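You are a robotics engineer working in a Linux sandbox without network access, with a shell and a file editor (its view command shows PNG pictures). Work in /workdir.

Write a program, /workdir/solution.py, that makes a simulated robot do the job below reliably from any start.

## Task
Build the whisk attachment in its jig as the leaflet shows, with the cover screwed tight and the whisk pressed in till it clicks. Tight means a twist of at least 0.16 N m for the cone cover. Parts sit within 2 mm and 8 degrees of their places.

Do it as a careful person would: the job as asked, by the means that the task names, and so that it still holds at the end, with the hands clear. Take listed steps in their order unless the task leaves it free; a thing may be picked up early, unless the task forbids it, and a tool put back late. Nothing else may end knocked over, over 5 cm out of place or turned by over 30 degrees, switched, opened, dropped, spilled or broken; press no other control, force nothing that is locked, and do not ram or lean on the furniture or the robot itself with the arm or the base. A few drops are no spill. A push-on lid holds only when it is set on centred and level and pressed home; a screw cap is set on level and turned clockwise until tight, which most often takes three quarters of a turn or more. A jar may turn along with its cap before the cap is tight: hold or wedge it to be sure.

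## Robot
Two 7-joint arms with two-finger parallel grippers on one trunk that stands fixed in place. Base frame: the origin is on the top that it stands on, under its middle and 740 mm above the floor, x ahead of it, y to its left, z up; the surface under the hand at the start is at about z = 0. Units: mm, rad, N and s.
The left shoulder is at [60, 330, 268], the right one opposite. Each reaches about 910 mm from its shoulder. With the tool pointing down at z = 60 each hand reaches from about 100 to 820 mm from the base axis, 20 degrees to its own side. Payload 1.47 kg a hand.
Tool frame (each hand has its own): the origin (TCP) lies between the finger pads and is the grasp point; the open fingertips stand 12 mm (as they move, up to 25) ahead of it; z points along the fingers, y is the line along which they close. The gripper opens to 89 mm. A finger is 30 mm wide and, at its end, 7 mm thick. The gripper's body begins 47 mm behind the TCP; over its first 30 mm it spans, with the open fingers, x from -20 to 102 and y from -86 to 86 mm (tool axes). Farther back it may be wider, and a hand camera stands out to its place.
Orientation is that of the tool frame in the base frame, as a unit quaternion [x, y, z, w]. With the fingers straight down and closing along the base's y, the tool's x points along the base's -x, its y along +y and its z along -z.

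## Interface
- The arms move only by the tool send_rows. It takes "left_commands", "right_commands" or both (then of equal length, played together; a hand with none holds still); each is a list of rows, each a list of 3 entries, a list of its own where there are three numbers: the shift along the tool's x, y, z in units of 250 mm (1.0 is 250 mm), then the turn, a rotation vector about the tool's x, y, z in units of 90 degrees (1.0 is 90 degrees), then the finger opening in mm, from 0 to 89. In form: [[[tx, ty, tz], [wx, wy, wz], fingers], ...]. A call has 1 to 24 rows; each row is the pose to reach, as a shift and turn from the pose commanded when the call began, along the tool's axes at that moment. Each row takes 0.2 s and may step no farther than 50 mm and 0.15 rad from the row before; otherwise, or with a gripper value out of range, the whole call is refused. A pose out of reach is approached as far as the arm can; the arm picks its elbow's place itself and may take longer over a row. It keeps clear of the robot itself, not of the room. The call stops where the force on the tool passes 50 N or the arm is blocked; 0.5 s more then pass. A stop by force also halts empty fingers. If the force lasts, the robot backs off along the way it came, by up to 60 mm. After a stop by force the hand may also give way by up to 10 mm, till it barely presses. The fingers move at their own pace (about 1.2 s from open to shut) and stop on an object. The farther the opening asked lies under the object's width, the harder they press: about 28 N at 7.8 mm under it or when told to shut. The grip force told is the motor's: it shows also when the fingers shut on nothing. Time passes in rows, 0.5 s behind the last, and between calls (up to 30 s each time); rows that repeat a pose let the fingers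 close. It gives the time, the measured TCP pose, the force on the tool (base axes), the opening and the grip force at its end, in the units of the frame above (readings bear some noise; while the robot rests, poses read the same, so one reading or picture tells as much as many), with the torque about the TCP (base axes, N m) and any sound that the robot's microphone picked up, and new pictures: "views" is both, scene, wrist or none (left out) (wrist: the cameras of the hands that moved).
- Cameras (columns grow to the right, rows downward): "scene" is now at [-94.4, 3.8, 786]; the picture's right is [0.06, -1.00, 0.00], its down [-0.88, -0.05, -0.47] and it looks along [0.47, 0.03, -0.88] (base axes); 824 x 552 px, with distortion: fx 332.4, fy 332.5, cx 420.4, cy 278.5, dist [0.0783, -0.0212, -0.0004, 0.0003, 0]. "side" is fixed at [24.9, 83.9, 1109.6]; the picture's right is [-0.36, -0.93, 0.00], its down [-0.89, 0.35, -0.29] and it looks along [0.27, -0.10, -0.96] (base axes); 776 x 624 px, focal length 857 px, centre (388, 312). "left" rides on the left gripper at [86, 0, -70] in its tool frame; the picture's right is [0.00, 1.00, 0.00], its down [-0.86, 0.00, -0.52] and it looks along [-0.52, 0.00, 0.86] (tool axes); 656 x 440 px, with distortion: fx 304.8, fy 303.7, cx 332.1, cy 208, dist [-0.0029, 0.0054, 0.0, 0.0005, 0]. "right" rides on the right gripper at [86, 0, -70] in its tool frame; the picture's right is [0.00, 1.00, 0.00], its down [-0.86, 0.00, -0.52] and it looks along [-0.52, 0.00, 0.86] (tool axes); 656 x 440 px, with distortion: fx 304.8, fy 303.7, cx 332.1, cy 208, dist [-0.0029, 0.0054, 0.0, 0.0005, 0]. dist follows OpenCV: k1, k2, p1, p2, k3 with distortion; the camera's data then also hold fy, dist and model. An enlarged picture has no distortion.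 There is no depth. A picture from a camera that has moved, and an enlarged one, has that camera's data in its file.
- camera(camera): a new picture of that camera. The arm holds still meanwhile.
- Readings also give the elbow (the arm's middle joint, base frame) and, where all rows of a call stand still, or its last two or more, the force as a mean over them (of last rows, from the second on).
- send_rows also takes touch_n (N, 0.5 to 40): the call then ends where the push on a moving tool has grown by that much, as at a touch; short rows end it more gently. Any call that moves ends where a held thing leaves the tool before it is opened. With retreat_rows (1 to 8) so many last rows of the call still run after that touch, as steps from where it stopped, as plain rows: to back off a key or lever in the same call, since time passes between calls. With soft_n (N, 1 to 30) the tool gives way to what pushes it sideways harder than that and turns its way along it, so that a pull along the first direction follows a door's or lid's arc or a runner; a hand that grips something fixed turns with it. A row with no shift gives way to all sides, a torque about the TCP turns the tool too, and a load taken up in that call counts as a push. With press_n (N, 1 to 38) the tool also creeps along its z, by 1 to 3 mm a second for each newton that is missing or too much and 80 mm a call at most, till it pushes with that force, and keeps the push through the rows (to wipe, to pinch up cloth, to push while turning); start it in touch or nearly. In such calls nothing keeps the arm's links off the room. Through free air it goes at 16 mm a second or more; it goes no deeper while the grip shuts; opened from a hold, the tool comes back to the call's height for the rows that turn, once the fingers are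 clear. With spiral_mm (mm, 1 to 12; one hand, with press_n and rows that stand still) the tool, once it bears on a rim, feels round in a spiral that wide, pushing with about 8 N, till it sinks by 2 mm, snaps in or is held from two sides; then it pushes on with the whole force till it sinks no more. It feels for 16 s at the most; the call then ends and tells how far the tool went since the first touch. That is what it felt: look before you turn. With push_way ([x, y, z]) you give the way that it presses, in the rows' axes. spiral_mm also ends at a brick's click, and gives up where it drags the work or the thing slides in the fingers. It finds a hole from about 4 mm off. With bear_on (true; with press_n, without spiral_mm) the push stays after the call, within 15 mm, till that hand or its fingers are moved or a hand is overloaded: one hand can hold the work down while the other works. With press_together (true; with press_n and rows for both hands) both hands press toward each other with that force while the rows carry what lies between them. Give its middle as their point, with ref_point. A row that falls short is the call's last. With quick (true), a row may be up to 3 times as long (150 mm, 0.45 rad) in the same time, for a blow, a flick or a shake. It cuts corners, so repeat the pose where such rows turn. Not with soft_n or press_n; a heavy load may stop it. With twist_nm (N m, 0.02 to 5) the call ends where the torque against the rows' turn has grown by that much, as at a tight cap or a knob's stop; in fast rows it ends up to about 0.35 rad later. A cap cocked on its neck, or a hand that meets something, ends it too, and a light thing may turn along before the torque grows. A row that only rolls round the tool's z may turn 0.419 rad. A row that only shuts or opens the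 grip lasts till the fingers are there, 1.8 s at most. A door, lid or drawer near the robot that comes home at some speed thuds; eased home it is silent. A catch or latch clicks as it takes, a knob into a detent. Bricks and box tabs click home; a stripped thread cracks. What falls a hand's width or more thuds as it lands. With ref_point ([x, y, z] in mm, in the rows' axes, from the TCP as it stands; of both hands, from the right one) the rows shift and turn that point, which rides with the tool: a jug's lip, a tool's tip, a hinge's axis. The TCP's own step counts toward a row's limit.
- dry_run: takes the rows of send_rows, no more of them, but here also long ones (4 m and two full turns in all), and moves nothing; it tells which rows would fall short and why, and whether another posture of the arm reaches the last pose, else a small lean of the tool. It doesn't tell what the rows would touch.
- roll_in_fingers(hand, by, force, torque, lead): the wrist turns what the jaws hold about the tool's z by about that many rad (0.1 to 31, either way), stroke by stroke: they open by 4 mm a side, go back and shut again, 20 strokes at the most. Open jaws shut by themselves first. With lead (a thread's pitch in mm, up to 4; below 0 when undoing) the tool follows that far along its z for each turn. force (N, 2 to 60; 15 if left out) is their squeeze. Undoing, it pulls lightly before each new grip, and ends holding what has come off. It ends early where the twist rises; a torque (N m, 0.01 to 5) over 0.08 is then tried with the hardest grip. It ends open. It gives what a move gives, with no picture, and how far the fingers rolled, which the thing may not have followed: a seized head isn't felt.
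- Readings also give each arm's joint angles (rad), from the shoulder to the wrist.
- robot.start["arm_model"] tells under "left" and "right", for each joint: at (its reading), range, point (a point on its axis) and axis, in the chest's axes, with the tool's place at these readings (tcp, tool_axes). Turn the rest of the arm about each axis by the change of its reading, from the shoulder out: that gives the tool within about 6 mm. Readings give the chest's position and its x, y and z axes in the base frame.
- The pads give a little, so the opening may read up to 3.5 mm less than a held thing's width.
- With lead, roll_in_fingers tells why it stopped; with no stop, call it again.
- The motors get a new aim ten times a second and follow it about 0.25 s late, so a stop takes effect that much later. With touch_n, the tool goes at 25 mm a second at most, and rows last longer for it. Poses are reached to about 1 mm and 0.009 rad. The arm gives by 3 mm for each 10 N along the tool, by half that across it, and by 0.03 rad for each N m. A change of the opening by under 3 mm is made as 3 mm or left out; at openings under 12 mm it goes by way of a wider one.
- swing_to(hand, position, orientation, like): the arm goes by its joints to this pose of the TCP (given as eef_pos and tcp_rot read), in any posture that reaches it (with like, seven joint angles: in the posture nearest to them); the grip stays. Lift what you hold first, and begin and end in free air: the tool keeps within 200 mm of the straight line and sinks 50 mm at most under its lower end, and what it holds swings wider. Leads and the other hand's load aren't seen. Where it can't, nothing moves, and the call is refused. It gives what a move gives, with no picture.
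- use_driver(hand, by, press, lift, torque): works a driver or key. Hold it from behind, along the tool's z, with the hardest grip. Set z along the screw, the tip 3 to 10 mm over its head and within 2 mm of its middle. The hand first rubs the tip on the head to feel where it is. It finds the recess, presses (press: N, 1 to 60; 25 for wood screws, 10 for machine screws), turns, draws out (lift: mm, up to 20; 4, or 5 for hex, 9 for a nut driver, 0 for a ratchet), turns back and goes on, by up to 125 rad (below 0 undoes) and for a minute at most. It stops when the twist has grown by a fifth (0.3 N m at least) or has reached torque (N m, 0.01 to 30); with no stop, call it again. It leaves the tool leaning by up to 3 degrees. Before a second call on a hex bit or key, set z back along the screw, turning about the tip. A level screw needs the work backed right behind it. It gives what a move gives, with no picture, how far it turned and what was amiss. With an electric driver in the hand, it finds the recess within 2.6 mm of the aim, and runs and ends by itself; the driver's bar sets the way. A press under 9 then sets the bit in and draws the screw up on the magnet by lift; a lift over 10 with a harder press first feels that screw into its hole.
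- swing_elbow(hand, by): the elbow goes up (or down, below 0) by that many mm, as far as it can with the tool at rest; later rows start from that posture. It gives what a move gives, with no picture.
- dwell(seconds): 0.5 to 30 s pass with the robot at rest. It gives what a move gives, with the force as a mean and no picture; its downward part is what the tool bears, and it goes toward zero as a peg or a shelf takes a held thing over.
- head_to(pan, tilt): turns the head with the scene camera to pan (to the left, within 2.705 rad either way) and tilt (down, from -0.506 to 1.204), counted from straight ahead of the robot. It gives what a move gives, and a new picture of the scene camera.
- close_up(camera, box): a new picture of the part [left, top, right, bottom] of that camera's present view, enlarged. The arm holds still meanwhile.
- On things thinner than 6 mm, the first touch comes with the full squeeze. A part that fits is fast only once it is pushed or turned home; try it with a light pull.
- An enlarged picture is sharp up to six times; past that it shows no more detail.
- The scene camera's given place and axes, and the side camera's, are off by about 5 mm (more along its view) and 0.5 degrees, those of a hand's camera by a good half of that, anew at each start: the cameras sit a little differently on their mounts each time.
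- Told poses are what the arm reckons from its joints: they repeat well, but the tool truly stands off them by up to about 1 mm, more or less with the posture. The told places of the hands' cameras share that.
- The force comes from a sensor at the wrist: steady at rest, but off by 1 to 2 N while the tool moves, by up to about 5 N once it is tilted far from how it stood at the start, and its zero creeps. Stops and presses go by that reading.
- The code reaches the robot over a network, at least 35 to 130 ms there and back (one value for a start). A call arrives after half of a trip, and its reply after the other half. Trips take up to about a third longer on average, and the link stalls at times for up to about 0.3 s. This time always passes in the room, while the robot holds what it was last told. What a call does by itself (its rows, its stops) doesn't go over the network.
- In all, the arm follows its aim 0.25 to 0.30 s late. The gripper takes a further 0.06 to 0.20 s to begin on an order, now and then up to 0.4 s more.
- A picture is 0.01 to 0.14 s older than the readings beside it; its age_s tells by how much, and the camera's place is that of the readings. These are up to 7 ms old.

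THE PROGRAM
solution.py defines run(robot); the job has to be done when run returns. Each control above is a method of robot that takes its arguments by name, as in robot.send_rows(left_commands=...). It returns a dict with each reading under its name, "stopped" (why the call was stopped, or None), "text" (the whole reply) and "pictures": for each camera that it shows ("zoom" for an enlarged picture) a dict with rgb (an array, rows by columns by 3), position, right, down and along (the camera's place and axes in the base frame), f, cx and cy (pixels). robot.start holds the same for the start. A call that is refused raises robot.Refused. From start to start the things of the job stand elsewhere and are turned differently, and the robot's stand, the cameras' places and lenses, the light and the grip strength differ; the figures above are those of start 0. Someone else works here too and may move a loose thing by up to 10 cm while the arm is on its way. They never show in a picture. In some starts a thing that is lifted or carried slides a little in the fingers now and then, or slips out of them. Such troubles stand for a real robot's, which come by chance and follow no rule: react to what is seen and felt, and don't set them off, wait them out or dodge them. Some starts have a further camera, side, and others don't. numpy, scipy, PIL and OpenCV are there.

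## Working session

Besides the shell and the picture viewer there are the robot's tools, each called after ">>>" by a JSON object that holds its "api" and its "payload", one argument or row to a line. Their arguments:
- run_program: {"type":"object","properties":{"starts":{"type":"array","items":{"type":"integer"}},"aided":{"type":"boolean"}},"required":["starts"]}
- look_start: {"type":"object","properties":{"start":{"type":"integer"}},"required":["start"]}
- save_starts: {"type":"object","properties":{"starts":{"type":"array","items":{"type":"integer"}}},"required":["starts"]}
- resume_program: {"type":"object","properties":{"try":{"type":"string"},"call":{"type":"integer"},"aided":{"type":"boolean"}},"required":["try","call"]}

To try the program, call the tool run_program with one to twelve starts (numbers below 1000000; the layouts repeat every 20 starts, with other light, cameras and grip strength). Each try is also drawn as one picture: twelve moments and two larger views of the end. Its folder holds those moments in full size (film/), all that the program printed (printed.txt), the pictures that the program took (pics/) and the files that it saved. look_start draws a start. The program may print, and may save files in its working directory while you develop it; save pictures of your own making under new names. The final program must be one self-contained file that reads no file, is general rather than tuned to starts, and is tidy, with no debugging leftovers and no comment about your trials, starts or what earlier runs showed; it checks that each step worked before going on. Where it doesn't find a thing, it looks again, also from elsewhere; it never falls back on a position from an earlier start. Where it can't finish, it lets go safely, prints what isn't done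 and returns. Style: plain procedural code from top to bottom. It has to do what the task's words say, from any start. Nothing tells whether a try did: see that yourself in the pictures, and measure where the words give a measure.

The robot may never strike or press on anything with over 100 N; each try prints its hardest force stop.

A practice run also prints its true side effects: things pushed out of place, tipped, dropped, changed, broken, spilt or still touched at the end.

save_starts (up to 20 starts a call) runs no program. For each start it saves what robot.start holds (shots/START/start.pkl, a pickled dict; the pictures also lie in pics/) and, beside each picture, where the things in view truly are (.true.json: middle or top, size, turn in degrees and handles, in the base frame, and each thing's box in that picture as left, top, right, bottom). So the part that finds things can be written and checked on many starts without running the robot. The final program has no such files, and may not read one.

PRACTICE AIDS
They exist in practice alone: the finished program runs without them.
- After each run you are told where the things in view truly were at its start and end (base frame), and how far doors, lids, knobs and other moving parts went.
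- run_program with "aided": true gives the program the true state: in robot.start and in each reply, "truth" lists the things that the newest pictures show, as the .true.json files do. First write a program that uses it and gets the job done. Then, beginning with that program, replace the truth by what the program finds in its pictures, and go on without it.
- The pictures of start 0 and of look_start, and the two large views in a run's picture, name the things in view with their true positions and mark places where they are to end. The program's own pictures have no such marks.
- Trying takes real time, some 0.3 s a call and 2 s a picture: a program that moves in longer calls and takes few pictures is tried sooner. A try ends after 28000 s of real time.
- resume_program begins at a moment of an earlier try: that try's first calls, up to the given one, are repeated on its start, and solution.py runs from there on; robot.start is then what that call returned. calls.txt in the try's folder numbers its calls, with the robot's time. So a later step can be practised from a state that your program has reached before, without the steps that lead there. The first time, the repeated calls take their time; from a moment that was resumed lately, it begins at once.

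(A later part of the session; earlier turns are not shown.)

>>> {"api": "run_program", "payload": {
  "starts": [256,257,258,259,260,261,262,263,264,265,266,267]
}}

```text
start 256: the program ran to its end; ended at 613 s after 360 calls; force stops 0; side effects: none; picture: runs/056_start256/film.png
truly, at the start (base frame, mm): gearbox cup middle [265.0, -36.0, 12.0], turned 15.0 degrees; wide bush middle [96.0, 48.0, 4.0], turned 72.0 degrees; sun pinion middle [474.0, -211.0, 15.0], turned 65.0 degrees; planet carrier middle [299.0, 303.0, 11.0], turned 46.0 degrees; planet gear middle [173.0, 252.0, 5.0], turned -61.0 degrees; planet gear middle [356.0, -45.0, 5.0], turned -104.0 degrees; planet gear middle [420.0, -265.0, 5.0], turned -93.0 degrees; ring gear middle [271.0, 474.0, 9.0], turned -54.0 degrees; output spindle middle [164.0, 87.0, 20.0], turned -17.0 degrees; spacer middle [242.0, 55.0, 4.0], turned -122.0 degrees; spindle bearing middle [227.0, -311.0, 4.0], turned 111.0 degrees; cone cover middle [250.0, 230.0, 26.0], turned 2.0 degrees; splash seal middle [379.0, 150.0, 4.0], turned -144.0 degrees; balloon whisk middle [267.0, -202.0, 16.0], turned -156.0 degrees; leaflet middle [566.0, 77.0, 133.0], turned -90.0 degrees; whisk holder middle [400.0, -150.0, 8.0], turned -90.0 degrees
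truly, at the end (base frame, mm): gearbox cup middle [330.0, 50.0, 20.0], turned -91.0 degrees; wide bush middle [330.0, 50.0, 28.0], turned -83.0 degrees; sun pinion middle [331.0, 50.0, 32.0], turned 66.0 degrees; planet carrier middle [331.0, 50.0, 40.0], turned 44.0 degrees; planet gear middle [321.0, 59.0, 42.0], turned -130.0 degrees; planet gear middle [344.0, 53.0, 42.0], turned -155.0 degrees; planet gear middle [327.0, 38.0, 42.0], turned -128.0 degrees; ring gear middle [331.0, 50.0, 38.0], turned -74.0 degrees; output spindle middle [331.0, 50.0, 67.0], turned 45.0 degrees; spacer middle [331.0, 50.0, 59.0], turned -128.0 degrees; spindle bearing middle [331.0, 50.0, 67.0], turned 8.0 degrees; cone cover middle [330.0, 50.0, 50.0], turned 14.0 degrees; splash seal middle [331.0, 51.0, 80.0], turned -135.0 degrees; balloon whisk middle [331.0, 50.0, 154.0], turned 92.0 degrees; whisk holder middle [400.0, -150.0, 8.0], turned -90.0 degrees
Looking again: the fingers didn't shut on the planet
Done: the cover is tight and the whisk has clicked in.

start 257: the program ran to its end; ended at 705 s after 385 calls; force stops 0; side effects: none; picture: runs/056_start257/film.png
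truly, at the start (base frame, mm): gearbox cup middle [117.0, 220.0, 12.0], turned 23.0 degrees; wide bush middle [68.0, -115.0, 4.0], turned -134.0 degrees; sun pinion middle [114.0, -167.0, 15.0], turned 31.0 degrees; planet carrier middle [148.0, -116.0, 11.0], turned 151.0 degrees; planet gear middle [296.0, -166.0, 5.0], turned -114.0 degrees; planet gear middle [188.0, -311.0, 5.0], turned 165.0 degrees; planet gear middle [224.0, -185.0, 5.0], turned 171.0 degrees; ring gear middle [367.0, 117.0, 9.0], turned 139.0 degrees; output spindle middle [205.0, -368.0, 20.0], turned -79.0 degrees; spacer middle [267.0, 84.0, 4.0], turned -75.0 degrees; spindle bearing middle [367.0, -7.0, 4.0], turned -140.0 degrees; cone cover middle [257.0, 185.0, 26.0], turned 74.0 degrees; splash seal middle [362.0, 273.0, 4.0], turned -91.0 degrees; balloon whisk middle [364.0, -7.0, 23.0], turned 123.0 degrees; leaflet middle [524.0, -30.0, 133.0], turned -90.0 degrees; whisk holder middle [350.0, -250.0, 8.0], turned -90.0 degrees
truly, at the end (base frame, mm): gearbox cup middle [280.0, -50.0, 20.0], turned 91.0 degrees; wide bush middle [280.0, -50.0, 28.0], turned -157.0 degrees; sun pinion middle [280.0, -50.0, 32.0], turned 101.0 degrees; planet carrier middle [280.0, -50.0, 40.0], turned 155.0 degrees; planet gear middle [293.0, -49.0, 42.0], turned -158.0 degrees; planet gear middle [274.0, -62.0, 42.0], turned -102.0 degrees; planet gear middle [272.0, -39.0, 42.0], turned -160.0 degrees; ring gear middle [280.0, -50.0, 38.0], turned 138.0 degrees; output spindle middle [280.0, -50.0, 67.0], turned 36.0 degrees; spacer middle [280.0, -50.0, 59.0], turned -86.0 degrees; spindle bearing middle [280.0, -50.0, 67.0], turned -130.0 degrees; cone cover middle [280.0, -50.0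, 50.0], turned 83.0 degrees; splash seal middle [279.0, -50.0, 80.0], turned -97.0 degrees; balloon whisk middle [280.0, -50.0, 154.0], turned 56.0 degrees; whisk holder middle [350.0, -250.0, 8.0], turned -90.0 degrees
Done: the cover is tight and the whisk has clicked in.

start 258: the program ran to its end; ended at 562 s after 321 calls; force stops 0; side effects: none; picture: runs/056_start258/film.png
truly, at the start (base frame, mm): gearbox cup middle [436.0, 118.0, 12.0], turned -160.0 degrees; wide bush middle [340.0, -185.0, 4.0], turned 43.0 degrees; sun pinion middle [456.0, -92.0, 15.0], turned -46.0 degrees; planet carrier middle [346.0, 117.0, 11.0], turned 64.0 degrees; planet gear middle [201.0, 77.0, 5.0], turned -55.0 degrees; planet gear middle [265.0, 22.0, 5.0], turned 112.0 degrees; planet gear middle [376.0, -123.0, 5.0], turned 91.0 degrees; ring gear middle [320.0, 397.0, 9.0], turned 143.0 degrees; output spindle middle [276.0, -100.0, 20.0], turned 86.0 degrees; spacer middle [230.0, -47.0, 4.0], turned -106.0 degrees; spindle bearing middle [490.0, -10.0, 4.0], turned -85.0 degrees; cone cover middle [298.0, 235.0, 26.0], turned -150.0 degrees; splash seal middle [282.0, 61.0, 4.0], turned 25.0 degrees; balloon whisk middle [265.0, -365.0, 15.0], turned -106.0 degrees; leaflet middle [628.0, 17.0, 133.0], turned -89.0 degrees; whisk holder middle [450.0, -200.0, 8.0], turned -90.0 degrees
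truly, at the end (base frame, mm): gearbox cup middle [380.0, 0.0, 20.0], turned -91.0 degrees; wide bush middle [380.0, 0.0, 28.0], turned 44.0 degrees; sun pinion middle [380.0, 0.0, 32.0], turned -54.0 degrees; planet carrier middle [380.0, 0.0, 40.0], turned 59.0 degrees; planet gear middle [380.0, -13.0, 42.0], turned -33.0 degrees; planet gear middle [392.0, 7.0, 42.0], turned 167.0 degrees; planet gear middle [369.0, 7.0, 42.0], turned 134.0 degrees; ring gear middle [380.0, 0.0, 38.0], turned 144.0 degrees; output spindle middle [381.0, 0.0, 67.0], turned 59.0 degrees; spacer middle [381.0, 0.0, 59.0], turned -104.0 degrees; spindle bearing middle [381.0, 0.0, 67.0], turned -79.0 degrees; cone cover middle [380.0, 0.0, 50.0], turned -147.0 degrees; splash seal middle [380.0, 0.0, 80.0], turned 37.0 degrees; balloon whisk middle [381.0, 0.0, 154.0], turned -92.0 degrees; whisk holder middle [450.0, -200.0, 8.0], turned -90.0 degrees
Done: the cover is tight and the whisk has clicked in.

start 259: the program ran to its end; ended at 757 s after 405 calls; force stops 0; side effects: none; picture: runs/056_start259/film.png
truly, at the start (base frame, mm): gearbox cup middle [206.0, 20.0, 12.0], turned 58.0 degrees; wide bush middle [290.0, 299.0, 4.0], turned 14.0 degrees; sun pinion middle [123.0, -88.0, 15.0], turned 79.0 degrees; planet carrier middle [419.0, 163.0, 11.0], turned -106.0 degrees; planet gear middle [281.0, 78.0, 5.0], turned -92.0 degrees; planet gear middle [299.0, -26.0, 5.0], turned -31.0 degrees; planet gear middle [298.0, 39.0, 5.0], turned -43.0 degrees; ring gear middle [358.0, 89.0, 9.0], turned -105.0 degrees; output spindle middle [335.0, -107.0, 20.0], turned 77.0 degrees; spacer middle [220.0, -124.0, 4.0], turned 155.0 degrees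; spindle bearing middle [182.0, -54.0, 4.0], turned -18.0 degrees; cone cover middle [206.0, 338.0, 26.0], turned -10.0 degrees; splash seal middle [186.0, 219.0, 4.0], turned 119.0 degrees; balloon whisk middle [148.0, -229.0, 16.0], turned -172.0 degrees; leaflet middle [615.0, -13.0, 133.0], turned -94.0 degrees; whisk holder middle [450.0, -200.0, 8.0], turned -90.0 degrees
truly, at the end (base frame, mm): gearbox cup middle [380.0, 0.0, 20.0], turned 89.0 degrees; wide bush middle [380.0, 0.0, 28.0], turned 13.0 degrees; sun pinion middle [380.0, -1.0, 32.0], turned 27.0 degrees; planet carrier middle [380.0, 0.0, 40.0], turned -106.0 degrees; planet gear middle [370.0, -10.0, 42.0], turned -109.0 degrees; planet gear middle [377.0, 13.0, 42.0], turned -34.0 degrees; planet gear middle [393.0, -4.0, 42.0], turned -32.0 degrees; ring gear middle [380.0, 0.0, 38.0], turned -109.0 degrees; output spindle middle [380.0, -1.0, 67.0], turned 133.0 degrees; spacer middle [380.0, -1.0, 59.0], turned 163.0 degrees; spindle bearing middle [380.0, 0.0, 67.0], turned -24.0 degrees; cone cover middle [380.0, 0.0, 50.0], turned -95.0 degrees; splash seal middle [380.0, -1.0, 80.0], turned 73.0 degrees; balloon whisk middle [380.0, -1.0, 154.0], turned -92.0 degrees; whisk holder middle [450.0, -200.0, 8.0], turned -90.0 degrees
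Looking again: the sun pinion isn't where it was seen
Done: the cover is tight and the whisk has clicked in.

start 260: the program ran to its end; ended at 654 s after 360 calls; force stops 0; side effects: none; picture: runs/056_start260/film.png
truly, at the start (base frame, mm): gearbox cup middle [160.0, -28.0, 12.0], turned -45.0 degrees; wide bush middle [462.0, 75.0, 4.0], turned -163.0 degrees; sun pinion middle [327.0, -234.0, 15.0], turned -82.0 degrees; planet carrier middle [359.0, 106.0, 11.0], turned -119.0 degrees; planet gear middle [468.0, -50.0, 5.0], turned -40.0 degrees; planet gear middle [296.0, -136.0, 5.0], turned 113.0 degrees; planet gear middle [281.0, 22.0, 5.0], turned 93.0 degrees; ring gear middle [319.0, 199.0, 9.0], turned -178.0 degrees; output spindle middle [414.0, -417.0, 20.0], turned -125.0 degrees; spacer middle [372.0, -224.0, 4.0], turned 25.0 degrees; spindle bearing middle [235.0, -124.0, 4.0], turned -3.0 degrees; cone cover middle [225.0, 302.0, 26.0], turned -8.0 degrees; splash seal middle [335.0, 258.0, 4.0], turned -2.0 degrees; balloon whisk middle [540.0, -338.0, 16.0], turned 64.0 degrees; leaflet middle [626.0, -1.0, 133.0], turned -92.0 degrees; whisk holder middle [450.0, -250.0, 8.0], turned -90.0 degrees
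truly, at the end (base frame, mm): gearbox cup middle [380.0, -49.0, 20.0], turned -91.0 degrees; wide bush middle [380.0, -49.0, 28.0], turned -166.0 degrees; sun pinion middle [380.0, -49.0, 32.0], turned -83.0 degrees; planet carrier middle [380.0, -49.0, 40.0], turned -108.0 degrees; planet gear middle [377.0, -36.0, 42.0], turned -21.0 degrees; planet gear middle [393.0, -53.0, 42.0], turned 71.0 degrees; planet gear middle [370.0, -58.0, 42.0], turned 72.0 degrees; ring gear middle [380.0, -49.0, 38.0], turned -179.0 degrees; output spindle middle [380.0, -49.0, 67.0], turned -108.0 degrees; spacer middle [380.0, -49.0, 59.0], turned 25.0 degrees; spindle bearing middle [380.0, -49.0, 67.0], turned 3.0 degrees; cone cover middle [380.0, -49.0, 50.0], turned 48.0 degrees; splash seal middle [380.0, -49.0, 80.0], turned 9.0 degrees; balloon whisk middle [380.0, -49.0, 154.0], turned -73.0 degrees; whisk holder middle [450.0, -250.0, 8.0], turned -90.0 degrees
Looking again: the fingers didn't shut on the bush
The bush is found again.
Looking again: the fingers didn't get down to the cover
Done: the cover is tight and the whisk has clicked in.

start 261: the program ran to its end; ended at 535 s after 311 calls; force stops 0; side effects: none; picture: runs/056_start261/film.png
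truly, at the start (base frame, mm): gearbox cup middle [363.0, 392.0, 12.0], turned 92.0 degrees; wide bush middle [269.0, 265.0, 4.0], turned 97.0 degrees; sun pinion middle [277.0, -167.0, 15.0], turned -82.0 degrees; planet carrier middle [450.0, 150.0, 11.0], turned 101.0 degrees; planet gear middle [277.0, 204.0, 5.0], turned -97.0 degrees; planet gear middle [286.0, 149.0, 5.0], turned -78.0 degrees; planet gear middle [327.0, 172.0, 5.0], turned -171.0 degrees; ring gear middle [474.0, 73.0, 9.0], turned 127.0 degrees; output spindle middle [146.0, 172.0, 20.0], turned 132.0 degrees; spacer middle [292.0, -28.0, 4.0], turned 6.0 degrees; spindle bearing middle [287.0, 52.0, 4.0], turned -168.0 degrees; cone cover middle [341.0, 225.0, 26.0], turned 2.0 degrees; splash seal middle [185.0, -17.0, 4.0], turned -27.0 degrees; balloon whisk middle [459.0, -20.0, 15.0], turned 106.0 degrees; leaflet middle [624.0, 70.0, 133.0], turned -90.0 degrees; whisk holder middle [450.0, -150.0, 8.0], turned -90.0 degrees
truly, at the end (base frame, mm): gearbox cup middle [380.0, 50.0, 20.0], turned 90.0 degrees; wide bush middle [380.0, 50.0, 28.0], turned 97.0 degrees; sun pinion middle [380.0, 50.0, 32.0], turned -86.0 degrees; planet carrier middle [380.0, 49.0, 40.0], turned 105.0 degrees; planet gear middle [367.0, 46.0, 42.0], turned -82.0 degrees; planet gear middle [389.0, 40.0, 42.0], turned -113.0 degrees; planet gear middle [383.0, 62.0, 42.0], turned 120.0 degrees; ring gear middle [380.0, 49.0, 38.0], turned 125.0 degrees; output spindle middle [380.0, 49.0, 67.0], turned 106.0 degrees; spacer middle [379.0, 49.0, 59.0], turned -4.0 degrees; spindle bearing middle [380.0, 49.0, 67.0], turned -173.0 degrees; cone cover middle [380.0, 50.0, 50.0], turned 13.0 degrees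; splash seal middle [379.0, 49.0, 80.0], turned -36.0 degrees; balloon whisk middle [380.0, 49.0, 154.0], turned 96.0 degrees
Done: the cover is tight and the whisk has clicked in.

start 262: the program ran to its end; ended at 646 s after 354 calls; force stops 0; side effects: none; picture: runs/056_start262/film.png
truly, at the start (base frame, mm): gearbox cup middle [198.0, 217.0, 12.0], turned -90.0 degrees; wide bush middle [186.0, 54.0, 4.0], turned 87.0 degrees; sun pinion middle [272.0, 46.0, 15.0], turned -145.0 degrees; planet carrier middle [451.0, 190.0, 11.0], turned 77.0 degrees; planet gear middle [460.0, 117.0, 5.0], turned -28.0 degrees; planet gear middle [473.0, -49.0, 5.0], turned -128.0 degrees; planet gear middle [279.0, -63.0, 5.0], turned 38.0 degrees; ring gear middle [296.0, 257.0, 9.0], turned -164.0 degrees; output spindle middle [217.0, -174.0, 20.0], turned 88.0 degrees; spacer middle [459.0, 81.0, 4.0], turned 24.0 degrees; spindle bearing middle [362.0, -97.0, 4.0], turned 165.0 degrees; cone cover middle [355.0, 355.0, 26.0], turned 147.0 degrees; splash seal middle [125.0, 242.0, 4.0], turned 154.0 degrees; balloon whisk middle [339.0, -204.0, 15.0], turned 165.0 degrees; leaflet middle [632.0, 13.0, 133.0], turned -90.0 degrees; whisk holder middle [450.0, -200.0, 8.0], turned -90.0 degrees
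truly, at the end (base frame, mm): gearbox cup middle [380.0, 0.0, 20.0], turned 91.0 degrees; wide bush middle [380.0, 0.0, 28.0], turned 98.0 degrees; sun pinion middle [380.0, -1.0, 32.0], turned -145.0 degrees; planet carrier middle [380.0, -1.0, 40.0], turned 76.0 degrees; planet gear middle [384.0, -13.0, 42.0], turned -54.0 degrees; planet gear middle [389.0, 9.0, 42.0], turned -81.0 degrees; planet gear middle [368.0, 2.0, 42.0], turned 3.0 degrees; ring gear middle [380.0, 0.0, 38.0], turned -169.0 degrees; output spindle middle [380.0, -1.0, 67.0], turned 77.0 degrees; spacer middle [380.0, -1.0, 59.0], turned 49.0 degrees; spindle bearing middle [380.0, 0.0, 67.0], turned 138.0 degrees; cone cover middle [380.0, 0.0, 50.0], turned 162.0 degrees; splash seal middle [380.0, -1.0, 80.0], turned 62.0 degrees; balloon whisk middle [380.0, -1.0, 154.0], turned -91.0 degrees; whisk holder middle [450.0, -200.0, 8.0], turned -90.0 degrees
Done: the cover is tight and the whisk has clicked in.

start 263: the program ran to its end; ended at 451 s after 170 calls; force stops 0; side effects: wg cup is still touched; picture: runs/056_start263/film.png
truly, at the start (base frame, mm): gearbox cup middle [149.0, 206.0, 12.0], turned 130.0 degrees; wide bush middle [355.0, 203.0, 4.0], turned -149.0 degrees; sun pinion middle [187.0, -11.0, 15.0], turned 89.0 degrees; planet carrier middle [271.0, -147.0, 11.0], turned -33.0 degrees; planet gear middle [199.0, 41.0, 5.0], turned -129.0 degrees; planet gear middle [336.0, 118.0, 5.0], turned 177.0 degrees; planet gear middle [215.0, -174.0, 5.0], turned -29.0 degrees; ring gear middle [289.0, 234.0, 9.0], turned 97.0 degrees; output spindle middle [255.0, 154.0, 20.0], turned 115.0 degrees; spacer middle [380.0, -15.0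, 4.0], turned -27.0 degrees; spindle bearing middle [137.0, -262.0, 4.0], turned 167.0 degrees; cone cover middle [97.0, 53.0, 26.0], turned -169.0 degrees; splash seal middle [375.0, 295.0, 4.0], turned -77.0 degrees; balloon whisk middle [322.0, 59.0, 21.0], turned -180.0 degrees; leaflet middle [533.0, 25.0, 133.0], turned -91.0 degrees; whisk holder middle [350.0, -200.0, 8.0], turned -90.0 degrees
truly, at the end (base frame, mm): gearbox cup middle [280.0, 0.0, 20.0], turned 90.0 degrees; wide bush middle [280.0, -2.0, 31.0], turned -150.0 degrees; sun pinion middle [187.0, -11.0, 15.0], turned 89.0 degrees; planet carrier middle [271.0, -147.0, 11.0], turned -33.0 degrees; planet gear middle [199.0, 41.0, 5.0], turned -129.0 degrees; planet gear middle [336.0, 118.0, 5.0], turned 177.0 degrees; planet gear middle [215.0, -174.0, 5.0], turned -29.0 degrees; ring gear middle [289.0, 234.0, 9.0], turned 97.0 degrees; output spindle middle [255.0, 154.0, 20.0], turned 115.0 degrees; spacer middle [380.0, -15.0, 4.0], turned -27.0 degrees; spindle bearing middle [137.0, -262.0, 4.0], turned 167.0 degrees; cone cover middle [97.0, 53.0, 26.0], turned -169.0 degrees; splash seal middle [375.0, 295.0, 4.0], turned -77.0 degrees; balloon whisk middle [138.0, -128.0, 15.0], turned 92.0 degrees; whisk holder middle [350.0, -200.0, 8.0], turned -90.0 degrees; leaflet middle [533.0, 25.0, 133.0], turned -91.0 degrees
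Looking again: the bush slipped out of the fingers
The bush is found again.
Looking again: the fingers didn't get down to the bush
The bush is found again.
Looking again: the fingers didn't get down to the bush
The bush is found again.
Looking again: the fingers didn't get down to the bush
The bush is found again.
GAVE UP

start 264: the program ran to its end; ended at 583 s after 323 calls; force stops 0; side effects: none; picture: runs/056_start264/film.png
truly, at the start (base frame, mm): gearbox cup middle [347.0, 149.0, 12.0], turned 20.0 degrees; wide bush middle [79.0, -54.0, 4.0], turned 122.0 degrees; sun pinion middle [486.0, 22.0, 15.0], turned 110.0 degrees; planet carrier middle [189.0, 107.0, 11.0], turned 114.0 degrees; planet gear middle [460.0, 90.0, 5.0], turned -77.0 degrees; planet gear middle [481.0, -44.0, 5.0], turned -23.0 degrees; planet gear middle [240.0, 78.0, 5.0], turned 87.0 degrees; ring gear middle [347.0, 235.0, 9.0], turned 41.0 degrees; output spindle middle [508.0, -326.0, 20.0], turned -31.0 degrees; spacer middle [184.0, -185.0, 4.0], turned 111.0 degrees; spindle bearing middle [560.0, -259.0, 4.0], turned -54.0 degrees; cone cover middle [244.0, 341.0, 26.0], turned -173.0 degrees; splash seal middle [269.0, 22.0, 4.0], turned -100.0 degrees; balloon whisk middle [405.0, -142.0, 15.0], turned 137.0 degrees; leaflet middle [624.0, 20.0, 133.0], turned -90.0 degrees; whisk holder middle [431.0, -222.0, 8.0], turned -88.0 degrees
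truly, at the end (base frame, mm): gearbox cup middle [380.0, 0.0, 20.0], turned 89.0 degrees; wide bush middle [380.0, 0.0, 28.0], turned -83.0 degrees; sun pinion middle [381.0, 1.0, 32.0], turned 98.0 degrees; planet carrier middle [380.0, 0.0, 40.0], turned 112.0 degrees; planet gear middle [391.0, -8.0, 42.0], turned -91.0 degrees; planet gear middle [382.0, 14.0, 42.0], turned -60.0 degrees; planet gear middle [368.0, -4.0, 42.0], turned 110.0 degrees; ring gear middle [380.0, 0.0, 38.0], turned 36.0 degrees; output spindle middle [380.0, 0.0, 67.0], turned -9.0 degrees; spacer middle [380.0, 0.0, 59.0], turned 143.0 degrees; spindle bearing middle [380.0, 0.0, 67.0], turned 161.0 degrees; cone cover middle [380.0, 0.0, 50.0], turned -141.0 degrees; splash seal middle [380.0, 0.0, 80.0], turned -109.0 degrees; balloon whisk middle [380.0, 0.0, 154.0], turned -91.0 degrees; whisk holder middle [431.0, -222.0, 8.0], turned -88.0 degrees
Done: the cover is tight and the whisk has clicked in.

start 265: the program ran to its end; ended at 546 s after 314 calls; force stops 0; side effects: none; picture: runs/056_start265/film.png
truly, at the start (base frame, mm): gearbox cup middle [149.0, 31.0, 12.0], turned 2.0 degrees; wide bush middle [229.0, 178.0, 4.0], turned -176.0 degrees; sun pinion middle [334.0, -347.0, 15.0], turned 149.0 degrees; planet carrier middle [151.0, -128.0, 11.0], turned 30.0 degrees; planet gear middle [437.0, -343.0, 5.0], turned -62.0 degrees; planet gear middle [518.0, -266.0, 5.0], turned -175.0 degrees; planet gear middle [452.0, -375.0, 5.0], turned 90.0 degrees; ring gear middle [252.0, -14.0, 9.0], turned 172.0 degrees; output spindle middle [637.0, -396.0, 20.0], turned -33.0 degrees; spacer middle [255.0, -323.0, 4.0], turned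 112.0 degrees; spindle bearing middle [338.0, -255.0, 4.0], turned -112.0 degrees; cone cover middle [232.0, -162.0, 26.0], turned 126.0 degrees; splash seal middle [304.0, 20.0, 4.0], turned 31.0 degrees; balloon whisk middle [342.0, -483.0, 15.0], turned -177.0 degrees; leaflet middle [555.0, 39.0, 133.0], turned -41.0 degrees; whisk holder middle [601.0, -247.0, 8.0], turned -45.0 degrees
truly, at the end (base frame, mm): gearbox cup middle [410.0, -156.0, 20.0], turned -46.0 degrees; wide bush middle [410.0, -156.0, 28.0], turned -173.0 degrees; sun pinion middle [410.0, -155.0, 32.0], turned 139.0 degrees; planet carrier middle [410.0, -156.0, 40.0], turned 29.0 degrees; planet gear middle [423.0, -156.0, 42.0], turned -61.0 degrees; planet gear middle [404.0, -144.0, 42.0], turned -152.0 degrees; planet gear middle [403.0, -167.0, 42.0], turned 73.0 degrees; ring gear middle [410.0, -155.0, 38.0], turned -180.0 degrees; output spindle middle [410.0, -156.0, 67.0], turned -91.0 degrees; spacer middle [410.0, -156.0, 59.0], turned 76.0 degrees; spindle bearing middle [410.0, -156.0, 67.0], turned -103.0 degrees; cone cover middle [410.0, -156.0, 50.0], turned 129.0 degrees; splash seal middle [410.0, -156.0, 80.0], turned 36.0 degrees; balloon whisk middle [410.0, -156.0, 154.0], turned -66.0 degrees
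Done: the cover is tight and the whisk has clicked in.

start 266: the program ran to its end; ended at 615 s after 349 calls; force stops 0; side effects: none; picture: runs/056_start266/film.png
truly, at the start (base frame, mm): gearbox cup middle [463.0, -12.0, 12.0], turned -10.0 degrees; wide bush middle [330.0, 74.0, 4.0], turned -147.0 degrees; sun pinion middle [335.0, -328.0, 15.0], turned -140.0 degrees; planet carrier middle [290.0, 163.0, 11.0], turned 115.0 degrees; planet gear middle [266.0, -223.0, 5.0], turned -23.0 degrees; planet gear middle [133.0, -233.0, 5.0], turned -29.0 degrees; planet gear middle [522.0, -315.0, 5.0], turned -168.0 degrees; ring gear middle [433.0, 254.0, 9.0], turned -4.0 degrees; output spindle middle [471.0, -91.0, 20.0], turned -23.0 degrees; spacer middle [127.0, -47.0, 4.0], turned -160.0 degrees; spindle bearing middle [388.0, -430.0, 4.0], turned -160.0 degrees; cone cover middle [472.0, 161.0, 26.0], turned 19.0 degrees; splash seal middle [219.0, 55.0, 4.0], turned -59.0 degrees; balloon whisk middle [308.0, -145.0, 15.0], turned -162.0 degrees; whisk holder middle [450.0, -300.0, 8.0], turned -90.0 degrees; leaflet middle [624.0, -80.0, 133.0], turned -90.0 degrees
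truly, at the end (base frame, mm): gearbox cup middle [380.0, -100.0, 20.0], turned -91.0 degrees; wide bush middle [380.0, -100.0, 28.0], turned -151.0 degrees; sun pinion middle [380.0, -101.0, 32.0], turned -144.0 degrees; planet carrier middle [379.0, -100.0, 40.0], turned 119.0 degrees; planet gear middle [379.0, -87.0, 42.0], turned -40.0 degrees; planet gear middle [368.0, -107.0, 42.0], turned 51.0 degrees; planet gear middle [391.0, -107.0, 42.0], turned 47.0 degrees; ring gear middle [380.0, -100.0, 38.0], turned -6.0 degrees; output spindle middle [380.0, -100.0, 67.0], turned -1.0 degrees; spacer middle [380.0, -100.0, 59.0], turned -114.0 degrees; spindle bearing middle [380.0, -100.0, 67.0], turned -166.0 degrees; cone cover middle [380.0, -100.0, 50.0], turned 34.0 degrees; splash seal middle [380.0, -100.0, 80.0], turned -69.0 degrees; balloon whisk middle [380.0, -100.0, 154.0], turned -145.0 degrees; whisk holder middle [450.0, -300.0, 8.0], turned -90.0 degrees
Done: the cover is tight and the whisk has clicked in.

start 267: the program ran to its end; ended at 759 s after 420 calls; force stops 0; side effects: none; picture: runs/056_start267/film.png
truly, at the start (base frame, mm): gearbox cup middle [144.0, 9.0, 12.0], turned -132.0 degrees; wide bush middle [345.0, 181.0, 4.0], turned 10.0 degrees; sun pinion middle [81.0, -252.0, 15.0], turned -54.0 degrees; planet carrier middle [352.0, 411.0, 11.0], turned 175.0 degrees; planet gear middle [223.0, -229.0, 5.0], turned 69.0 degrees; planet gear middle [264.0, -214.0, 5.0], turned -78.0 degrees; planet gear middle [416.0, -76.0, 5.0], turned -66.0 degrees; ring gear middle [407.0, 124.0, 9.0], turned -4.0 degrees; output spindle middle [214.0, 114.0, 20.0], turned 85.0 degrees; spacer middle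 [233.0, -161.0, 4.0], turned -36.0 degrees; spindle bearing middle [181.0, -277.0, 4.0], turned -35.0 degrees; cone cover middle [297.0, 278.0, 26.0], turned 100.0 degrees; splash seal middle [235.0, -25.0, 4.0], turned -90.0 degrees; balloon whisk middle [343.0, -307.0, 15.0], turned 20.0 degrees; whisk holder middle [400.0, -200.0, 8.0], turned -90.0 degrees; leaflet middle [574.0, 20.0, 133.0], turned -90.0 degrees
truly, at the end (base frame, mm): gearbox cup middle [330.0, 0.0, 20.0], turned -91.0 degrees; wide bush middle [330.0, 0.0, 28.0], turned 7.0 degrees; sun pinion middle [330.0, -1.0, 32.0], turned -169.0 degrees; planet carrier middle [330.0, 0.0, 40.0], turned 164.0 degrees; planet gear middle [327.0, -13.0, 42.0], turned 104.0 degrees; planet gear middle [321.0, 9.0, 42.0], turned -46.0 degrees; planet gear middle [343.0, 3.0, 42.0], turned -74.0 degrees; ring gear middle [330.0, -1.0, 38.0], turned -6.0 degrees; output spindle middle [330.0, -1.0, 67.0], turned 43.0 degrees; spacer middle [331.0, 0.0, 59.0], turned -38.0 degrees; spindle bearing middle [330.0, -1.0, 67.0], turned 54.0 degrees; cone cover middle [330.0, 0.0, 50.0], turned 111.0 degrees; splash seal middle [331.0, -1.0, 80.0], turned -84.0 degrees; balloon whisk middle [330.0, -1.0, 154.0], turned -87.0 degrees; whisk holder middle [400.0, -200.0, 8.0], turned -90.0 degrees
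Looking again: the sun pinion slipped out of the fingers
Done: the cover is tight and the whisk has clicked in.
```

```bash
cd /workdir; awk -F'[][]' '$2>=60' runs/056_start263/log.txt | grep -v "swin\|head" | grep -v "srch.* s -" | grep -v "srch.* s 0\.[0-4]" | cut -c1-190 | head -90
```

```text
[60] send r 138.6 280.2 -0.1 46.2 y-39.6 l0.1 F 0.4 -0.2 -0.4 T 0.0 q 0.5 0.1 0.4 2.5 -0.1 0.5 -1.4 g 0.0 w 56.3  
[61] send r 139.4 280.7 -0.7 52.6 y-39.7 l0.0 F 0.7 -0.3 -0.2 T -0.01 q 0.5 0.1 0.4 2.5 -0.1 0.5 -1.4 g 0.1 w 56.3  
[62] send r 140.5 280.7 -0.8 52.5 y-39.7 l0.0 F 0.7 -0.4 -0.3 T -0.01 q 0.5 0.1 0.4 2.5 -0.1 0.5 -1.4 g 0.1 w 61.1  
[63] send r 142.1 309.7 -24.0 71.8 y-39.7 l0.0 F 0.0 0.0 -0.3 T 0.01 q 0.5 0.0 0.4 2.5 -0.0 0.6 -1.5 g 0.1 w 61.1  
[64]   fit 22 cup 280.8 0.1 8.7 y90.2 t0.7 s 0.84
[64]   fit 23 cup 280.8 0.0 8.7 y90.2 t0.7 s 0.83
[64] MARK 1 fitted
[64] >> take bush
[65] send r 149.1 330.0 -459.3 322.0 y-74.5 l-0.2 F 0.6 0.0 0.1 T 0.0 q -0.1 -0.6 -0.2 2.3 -0.2 1.5 -2.1 g 0.1 w 61.1  
[66] send r 150.0 330.4 -460.0 320.2 y-74.3 l0.1 F 0.7 -0.5 0.0 T 0.01 q -0.1 -0.6 -0.3 2.3 -0.1 1.4 -2.1 g 0.1 w 61.1  
[67] send l 154.4 354.5 203.7 57.6 y13.1 l-0.1 F -0.1 -0.1 0.2 T -0.01 q -1.3 1.1 1.7 2.7 -1.3 1.2 -1.6 g 0.0 w 34.6  
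[68]   srch 24 bush 354.4 202.2 -0.3 y0.0 t0.0 s 1.06
[69] send l 155.6 354.4 202.6 38.7 y12.4 l0.0 F -0.2 -0.3 0.3 T 0.0 q -1.3 1.1 1.6 2.7 -1.3 1.2 -1.6 g 0.0 w 34.6  
[70] send l 156.6 354.0 202.1 28.7 y12.4 l-0.0 F -0.2 -0.1 0.4 T 0.0 q -1.3 1.1 1.6 2.7 -1.4 1.2 -1.6 g 0.1 w 34.6 touch=4 
[71] send l 158.3 355.3 201.9 24.5 y12.4 l0.0 F -0.2 -0.5 0.6 T -0.01 q -1.3 1.1 1.5 2.7 -1.4 1.1 -1.6 g 0.2 w 34.6 touch=3 stopped in row 4 (left hand): TOUCH
[72] send l 159.5 355.1 201.8 28.8 y12.4 l0.0 F -0.2 -0.3 0.1 T 0.0 q -1.3 1.1 1.6 2.7 -1.4 1.2 -1.6 g 0.0 w 34.6  
[73] send l 161.1 355.2 201.7 28.8 y12.4 l-0.2 F -0.2 -0.2 0.1 T -0.01 q -1.3 1.1 1.6 2.7 -1.4 1.2 -1.6 g 27.6 w 19.5  
[73] >> line_up left 0
[74] send l 164.2 315.5 12.1 76.1 y18.6 l0.2 F -0.4 -0.1 0.0 T 0.0 q -0.6 1.0 1.6 2.4 -1.2 1.2 -1.1 g 27.6 w 19.5  
[75] send l 165.4 314.2 12.3 74.2 y19.1 l0.2 F -0.2 -0.2 0.0 T 0.0 q -0.6 1.0 1.6 2.4 -1.2 1.2 -1.1 g 27.5 w 19.5  
[76]   fit 25 bush 313.6 11.4 44.9 y6.7 t0.3 s 0.88
[77]   fit 26 cup 279.1 -0.6 9.1 y90.7 t0.0 s 0.76
[77]   fit 27 cup 279.1 -0.6 9.1 y90.6 t0.1 s 0.76
[78] send l 167.3 279.6 0.4 65.9 y18.8 l0.1 F -0.1 -0.2 0.1 T -0.01 q -0.5 1.0 1.6 2.4 -1.2 1.1 -1.0 g 19.9 w 0.0  stopped in row 5 (left hand): the held thing left the tool; the commanded p
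[78] TROUBLE the bush slipped out of the fingers
[78] MARK trouble
[78] >> survey
[79] send l 171.4 329.6 459.7 320.3 y74.5 l0.2 F -0.1 -0.4 0.2 T -0.02 q -2.0 1.3 2.4 2.2 -0.8 2.0 -1.3 g 20.0 w 0.0  
[90] NOTED 30s whisk 213 -102 T83; cover 98 50; ring gear 287 233; spindle 254 152; bearing 140 -262; seal 373 295; sun pinion 188 -13; carrier 274 -147; spacer 381 -14; planet 335 118; plan
[90] >> look_in_place bush
[91] send r 219.3 316.1 -11.9 74.6 y-18.6 l0.0 F 0.2 -0.7 -0.6 T 0.01 q 0.2 0.1 0.7 2.5 -0.1 0.6 -1.9 g 0.0 w 89.0  
[92]   fit 28 bush 280.9 0.4 23.2 y0.0 t0.8 s 0.23
[92]   fit 29 bush 278.3 0.6 30.6 y0.0 t0.5 s 0.28
[92]   srch 32 bush 279.2 -4.5 31.6 y88.5 t54.5 s 1.03
[92]   srch 33 bush 279.6 -1.9 33.7 y81.9 t84.3 s 0.53
[92]   srch 34 bush 280.6 6.4 34.3 y-104.1 t94.6 s 0.58
[92]   fit 35 bush 279.6 -1.9 33.7 y82.0 t84.3 s 0.26
[92]   fit 36 bush 279.7 -1.9 33.6 y82.1 t84.3 s 0.26
[92]   fit 37 bush 280.5 6.5 33.9 y-105.8 t94.9 s 0.29
[92]   fit 38 bush 280.0 6.7 34.9 y-104.1 t95.1 s 0.25
[92]   fit 39 bush 280.6 -4.8 28.6 y89.9 t53.5 s 0.97
[92]   fit 40 bush 280.6 -4.8 28.6 y89.9 t53.5 s 0.97
[93] send r 224.6 288.6 -37.8 73.4 y-76.0 l-0.0 F 0.5 -0.8 -0.1 T 0.0 q 0.2 -0.1 0.7 2.6 0.1 0.6 -0.9 g 0.0 w 89.0  
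[94]   fit 41 bush 281.7 0.4 23.5 y-0.0 t0.6 s 0.32
[94]   fit 42 bush 281.6 1.6 26.1 y-0.0 t1.9 s 0.35
[94] MARK 1 fitted
[94] >> take bush
[95] send r 228.5 330.3 -459.6 320.0 y-74.8 l-0.1 F 0.4 -0.9 -0.4 T -0.01 q -0.2 -0.6 -0.2 2.3 -0.1 1.4 -2.2 g 0.0 w 89.0  
[96] send l 233.6 282.8 -12.4 92.0 y90.4 l0.1 F -0.2 -0.2 0.1 T 0.0 q -0.1 0.0 1.1 2.5 -0.1 0.7 -0.5 g 0.0 w 33.9  
[97] send l 234.8 281.7 -11.5 90.8 y89.9 l0.1 F -0.1 -0.2 0.1 T 0.0 q -0.1 0.0 1.1 2.5 -0.1 0.7 -0.5 g 0.0 w 33.9  
[98]   srch 45 bush 279.8 -4.9 28.8 y90.0 t55.6 s 0.86
[98]   srch 46 bush 279.3 6.9 30.4 y-86.6 t79.7 s 0.5
[98]   srch 47 bush 279.2 6.9 30.4 y-86.6 t79.7 s 0.51
[98]   fit 48 bush 279.5 6.0 31.4 y-87.5 t79.1 s 0.44
[98]   fit 49 bush 279.6 5.8 31.5 y-87.8 t79.2 s 0.43
[98]   fit 50 bush 279.6 6.0 31.4 y-87.8 t79.1 s 0.45
[98]   fit 51 bush 279.5 5.9 31.4 y-87.6 t79.2 s 0.45
[98]   fit 52 bush 279.8 -5.4 29.6 y90.4 t54.4 s 0.91
[98]   fit 53 bush 279.8 -5.3 29.7 y90.3 t53.8 s 0.9
[99] send l 238.2 278.5 -11.6 70.9 y89.8 l0.1 F -0.3 -0.5 -0.1 T 0.0 q -0.1 0.2 1.1 2.5 -0.2 0.6 -0.4 g 0.3 w 33.9  
[100] send l 239.9 281.4 -11.9 56.7 y89.8 l0.1 F 0.0 0.0 1.4 T -0.02 q -0.0 0.2 1.0 2.5 -0.3 0.6 -0.3 g 0.1 w 33.9 touch=4 stopped in row 5 (left hand): TOUCH
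[100] TROUBLE the fingers didn't get down to the bush
[100] MARK trouble
[100] >> survey
[101] send l 244.1 327.6 459.9 321.4 y74.6 l-0.2 F 0.3 -0.3 0.1 T -0.01 q -0.5 -0.6 0.0 2.3 0.0 1.4 -2.3 g 0.0 w 33.9  
[102] send l 245.0 330.1 459.4 319.3 y74.6 l0.3 F 0.2 -0.4 0.1 T -0.01 q -0.5 -0.6 0.0 2.3 0.0 1.4 -2.3 g 0.2 w 33.9  
[113] NOTED 29s whisk 213 -102 T83; cover 98 50; ring gear 287 233; spindle 254 152; bearing 140 -262; seal 373 295; sun pinion 188 -13; carrier 274 -147; spacer 382 -14; planet 336 118; pla
[113] >> look_in_place bush
[114] send r 290.9 316.1 -13.5 72.0 y-18.6 l-0.2 F 0.4 -0.5 -0.4 T 0.0 q 0.2 0.1 0.7 2.5 -0.1 0.6 -1.8 g 0.1 w 89.0  
[115]   fit 54 bush 281.6 -2.8 23.9 y0.0 t0.6 s 0.31
[115]   fit 55 bush 278.7 -0.9 30.1 y-0.0 t0.3 s 0.28
[115]   srch 57 bush 278.7 -2.5 29.0 y79.4 t31.6 s 0.52
[115]   srch 58 bush 279.3 -5.2 31.2 y89.6 t49.9 s 1.0
[115]   fit 61 bush 280.2 -2.5 32.3 y78.2 t82.9 s 0.17
[115]   fit 62 bush 279.9 -2.5 32.8 y78.0 t82.8 s 0.25
[115]   fit 63 bush 278.6 -1.8 29.4 y79.0 t29.2 s 0.25
[115]   fit 64 bush 278.1 -1.7 30.1 y79.2 t28.6 s 0.27
[115]   fit 65 bush 280.7 -5.5 27.8 y90.2 t47.9 s 0.95
[115]   fit 66 bush 280.7 -5.5 27.8 y90.2 t47.9 s 0.95
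[116] send r 296.1 288.4 -37.6 73.8 y-76.0 l-0.1 F 0.2 -0.5 -0.3 T 0.0 q 0.2 -0.1 0.7 2.6 0.1 0.6 -0.9 g 0.0 w 89.0  
[117]   fit 67 bush 280.9 -0.9 23.8 y-0.0 t0.9 s 0.38
[117]   fit 68 bush 280.5 0.1 26.8 y-0.0 t0.7 s 0.36
[117] MARK 1 fitted
[117] >> take bush
[118] send r 300.0 330.5 -460.4 318.3 y-74.6 l0.3 F 0.6 -0.5 -0.8 T -0.02 q -0.2 -0.6 -0.2 2.3 -0.1 1.4 -2.2 g 0.0 w 89.0  
[119] send r 300.8 330.7 -459.3 320.8 y-74.2 l-0.1 F 0.3 -0.8 -0.8 T 0.0 q -0.2 -0.6 -0.1 2.3 -0.1 1.4 -2.2 g 0.2 w 89.0  
[120] dry every row is in reach
[121] send l 306.0 278.2 -14.4 90.5 y90.2 l-8.7 F -0.2 0.0 0.1 T 0.0 q 0.0 0.2 1.0 2.3 -0.3 0.9 -0.3 g 0.1 w 33.9  
[122] send l 307.2 280.8 -15.4 91.3 y90.2 l-8.7 F -0.2 -0.2 -0.1 T -0.01 q 0.0 0.2 1.0 2.3 -0.3 0.9 -0.3 g 0.3 w 33.9  
[123]   srch 71 bush 280.7 -4.8 27.9 y90.3 t47.6 s 0.87
```

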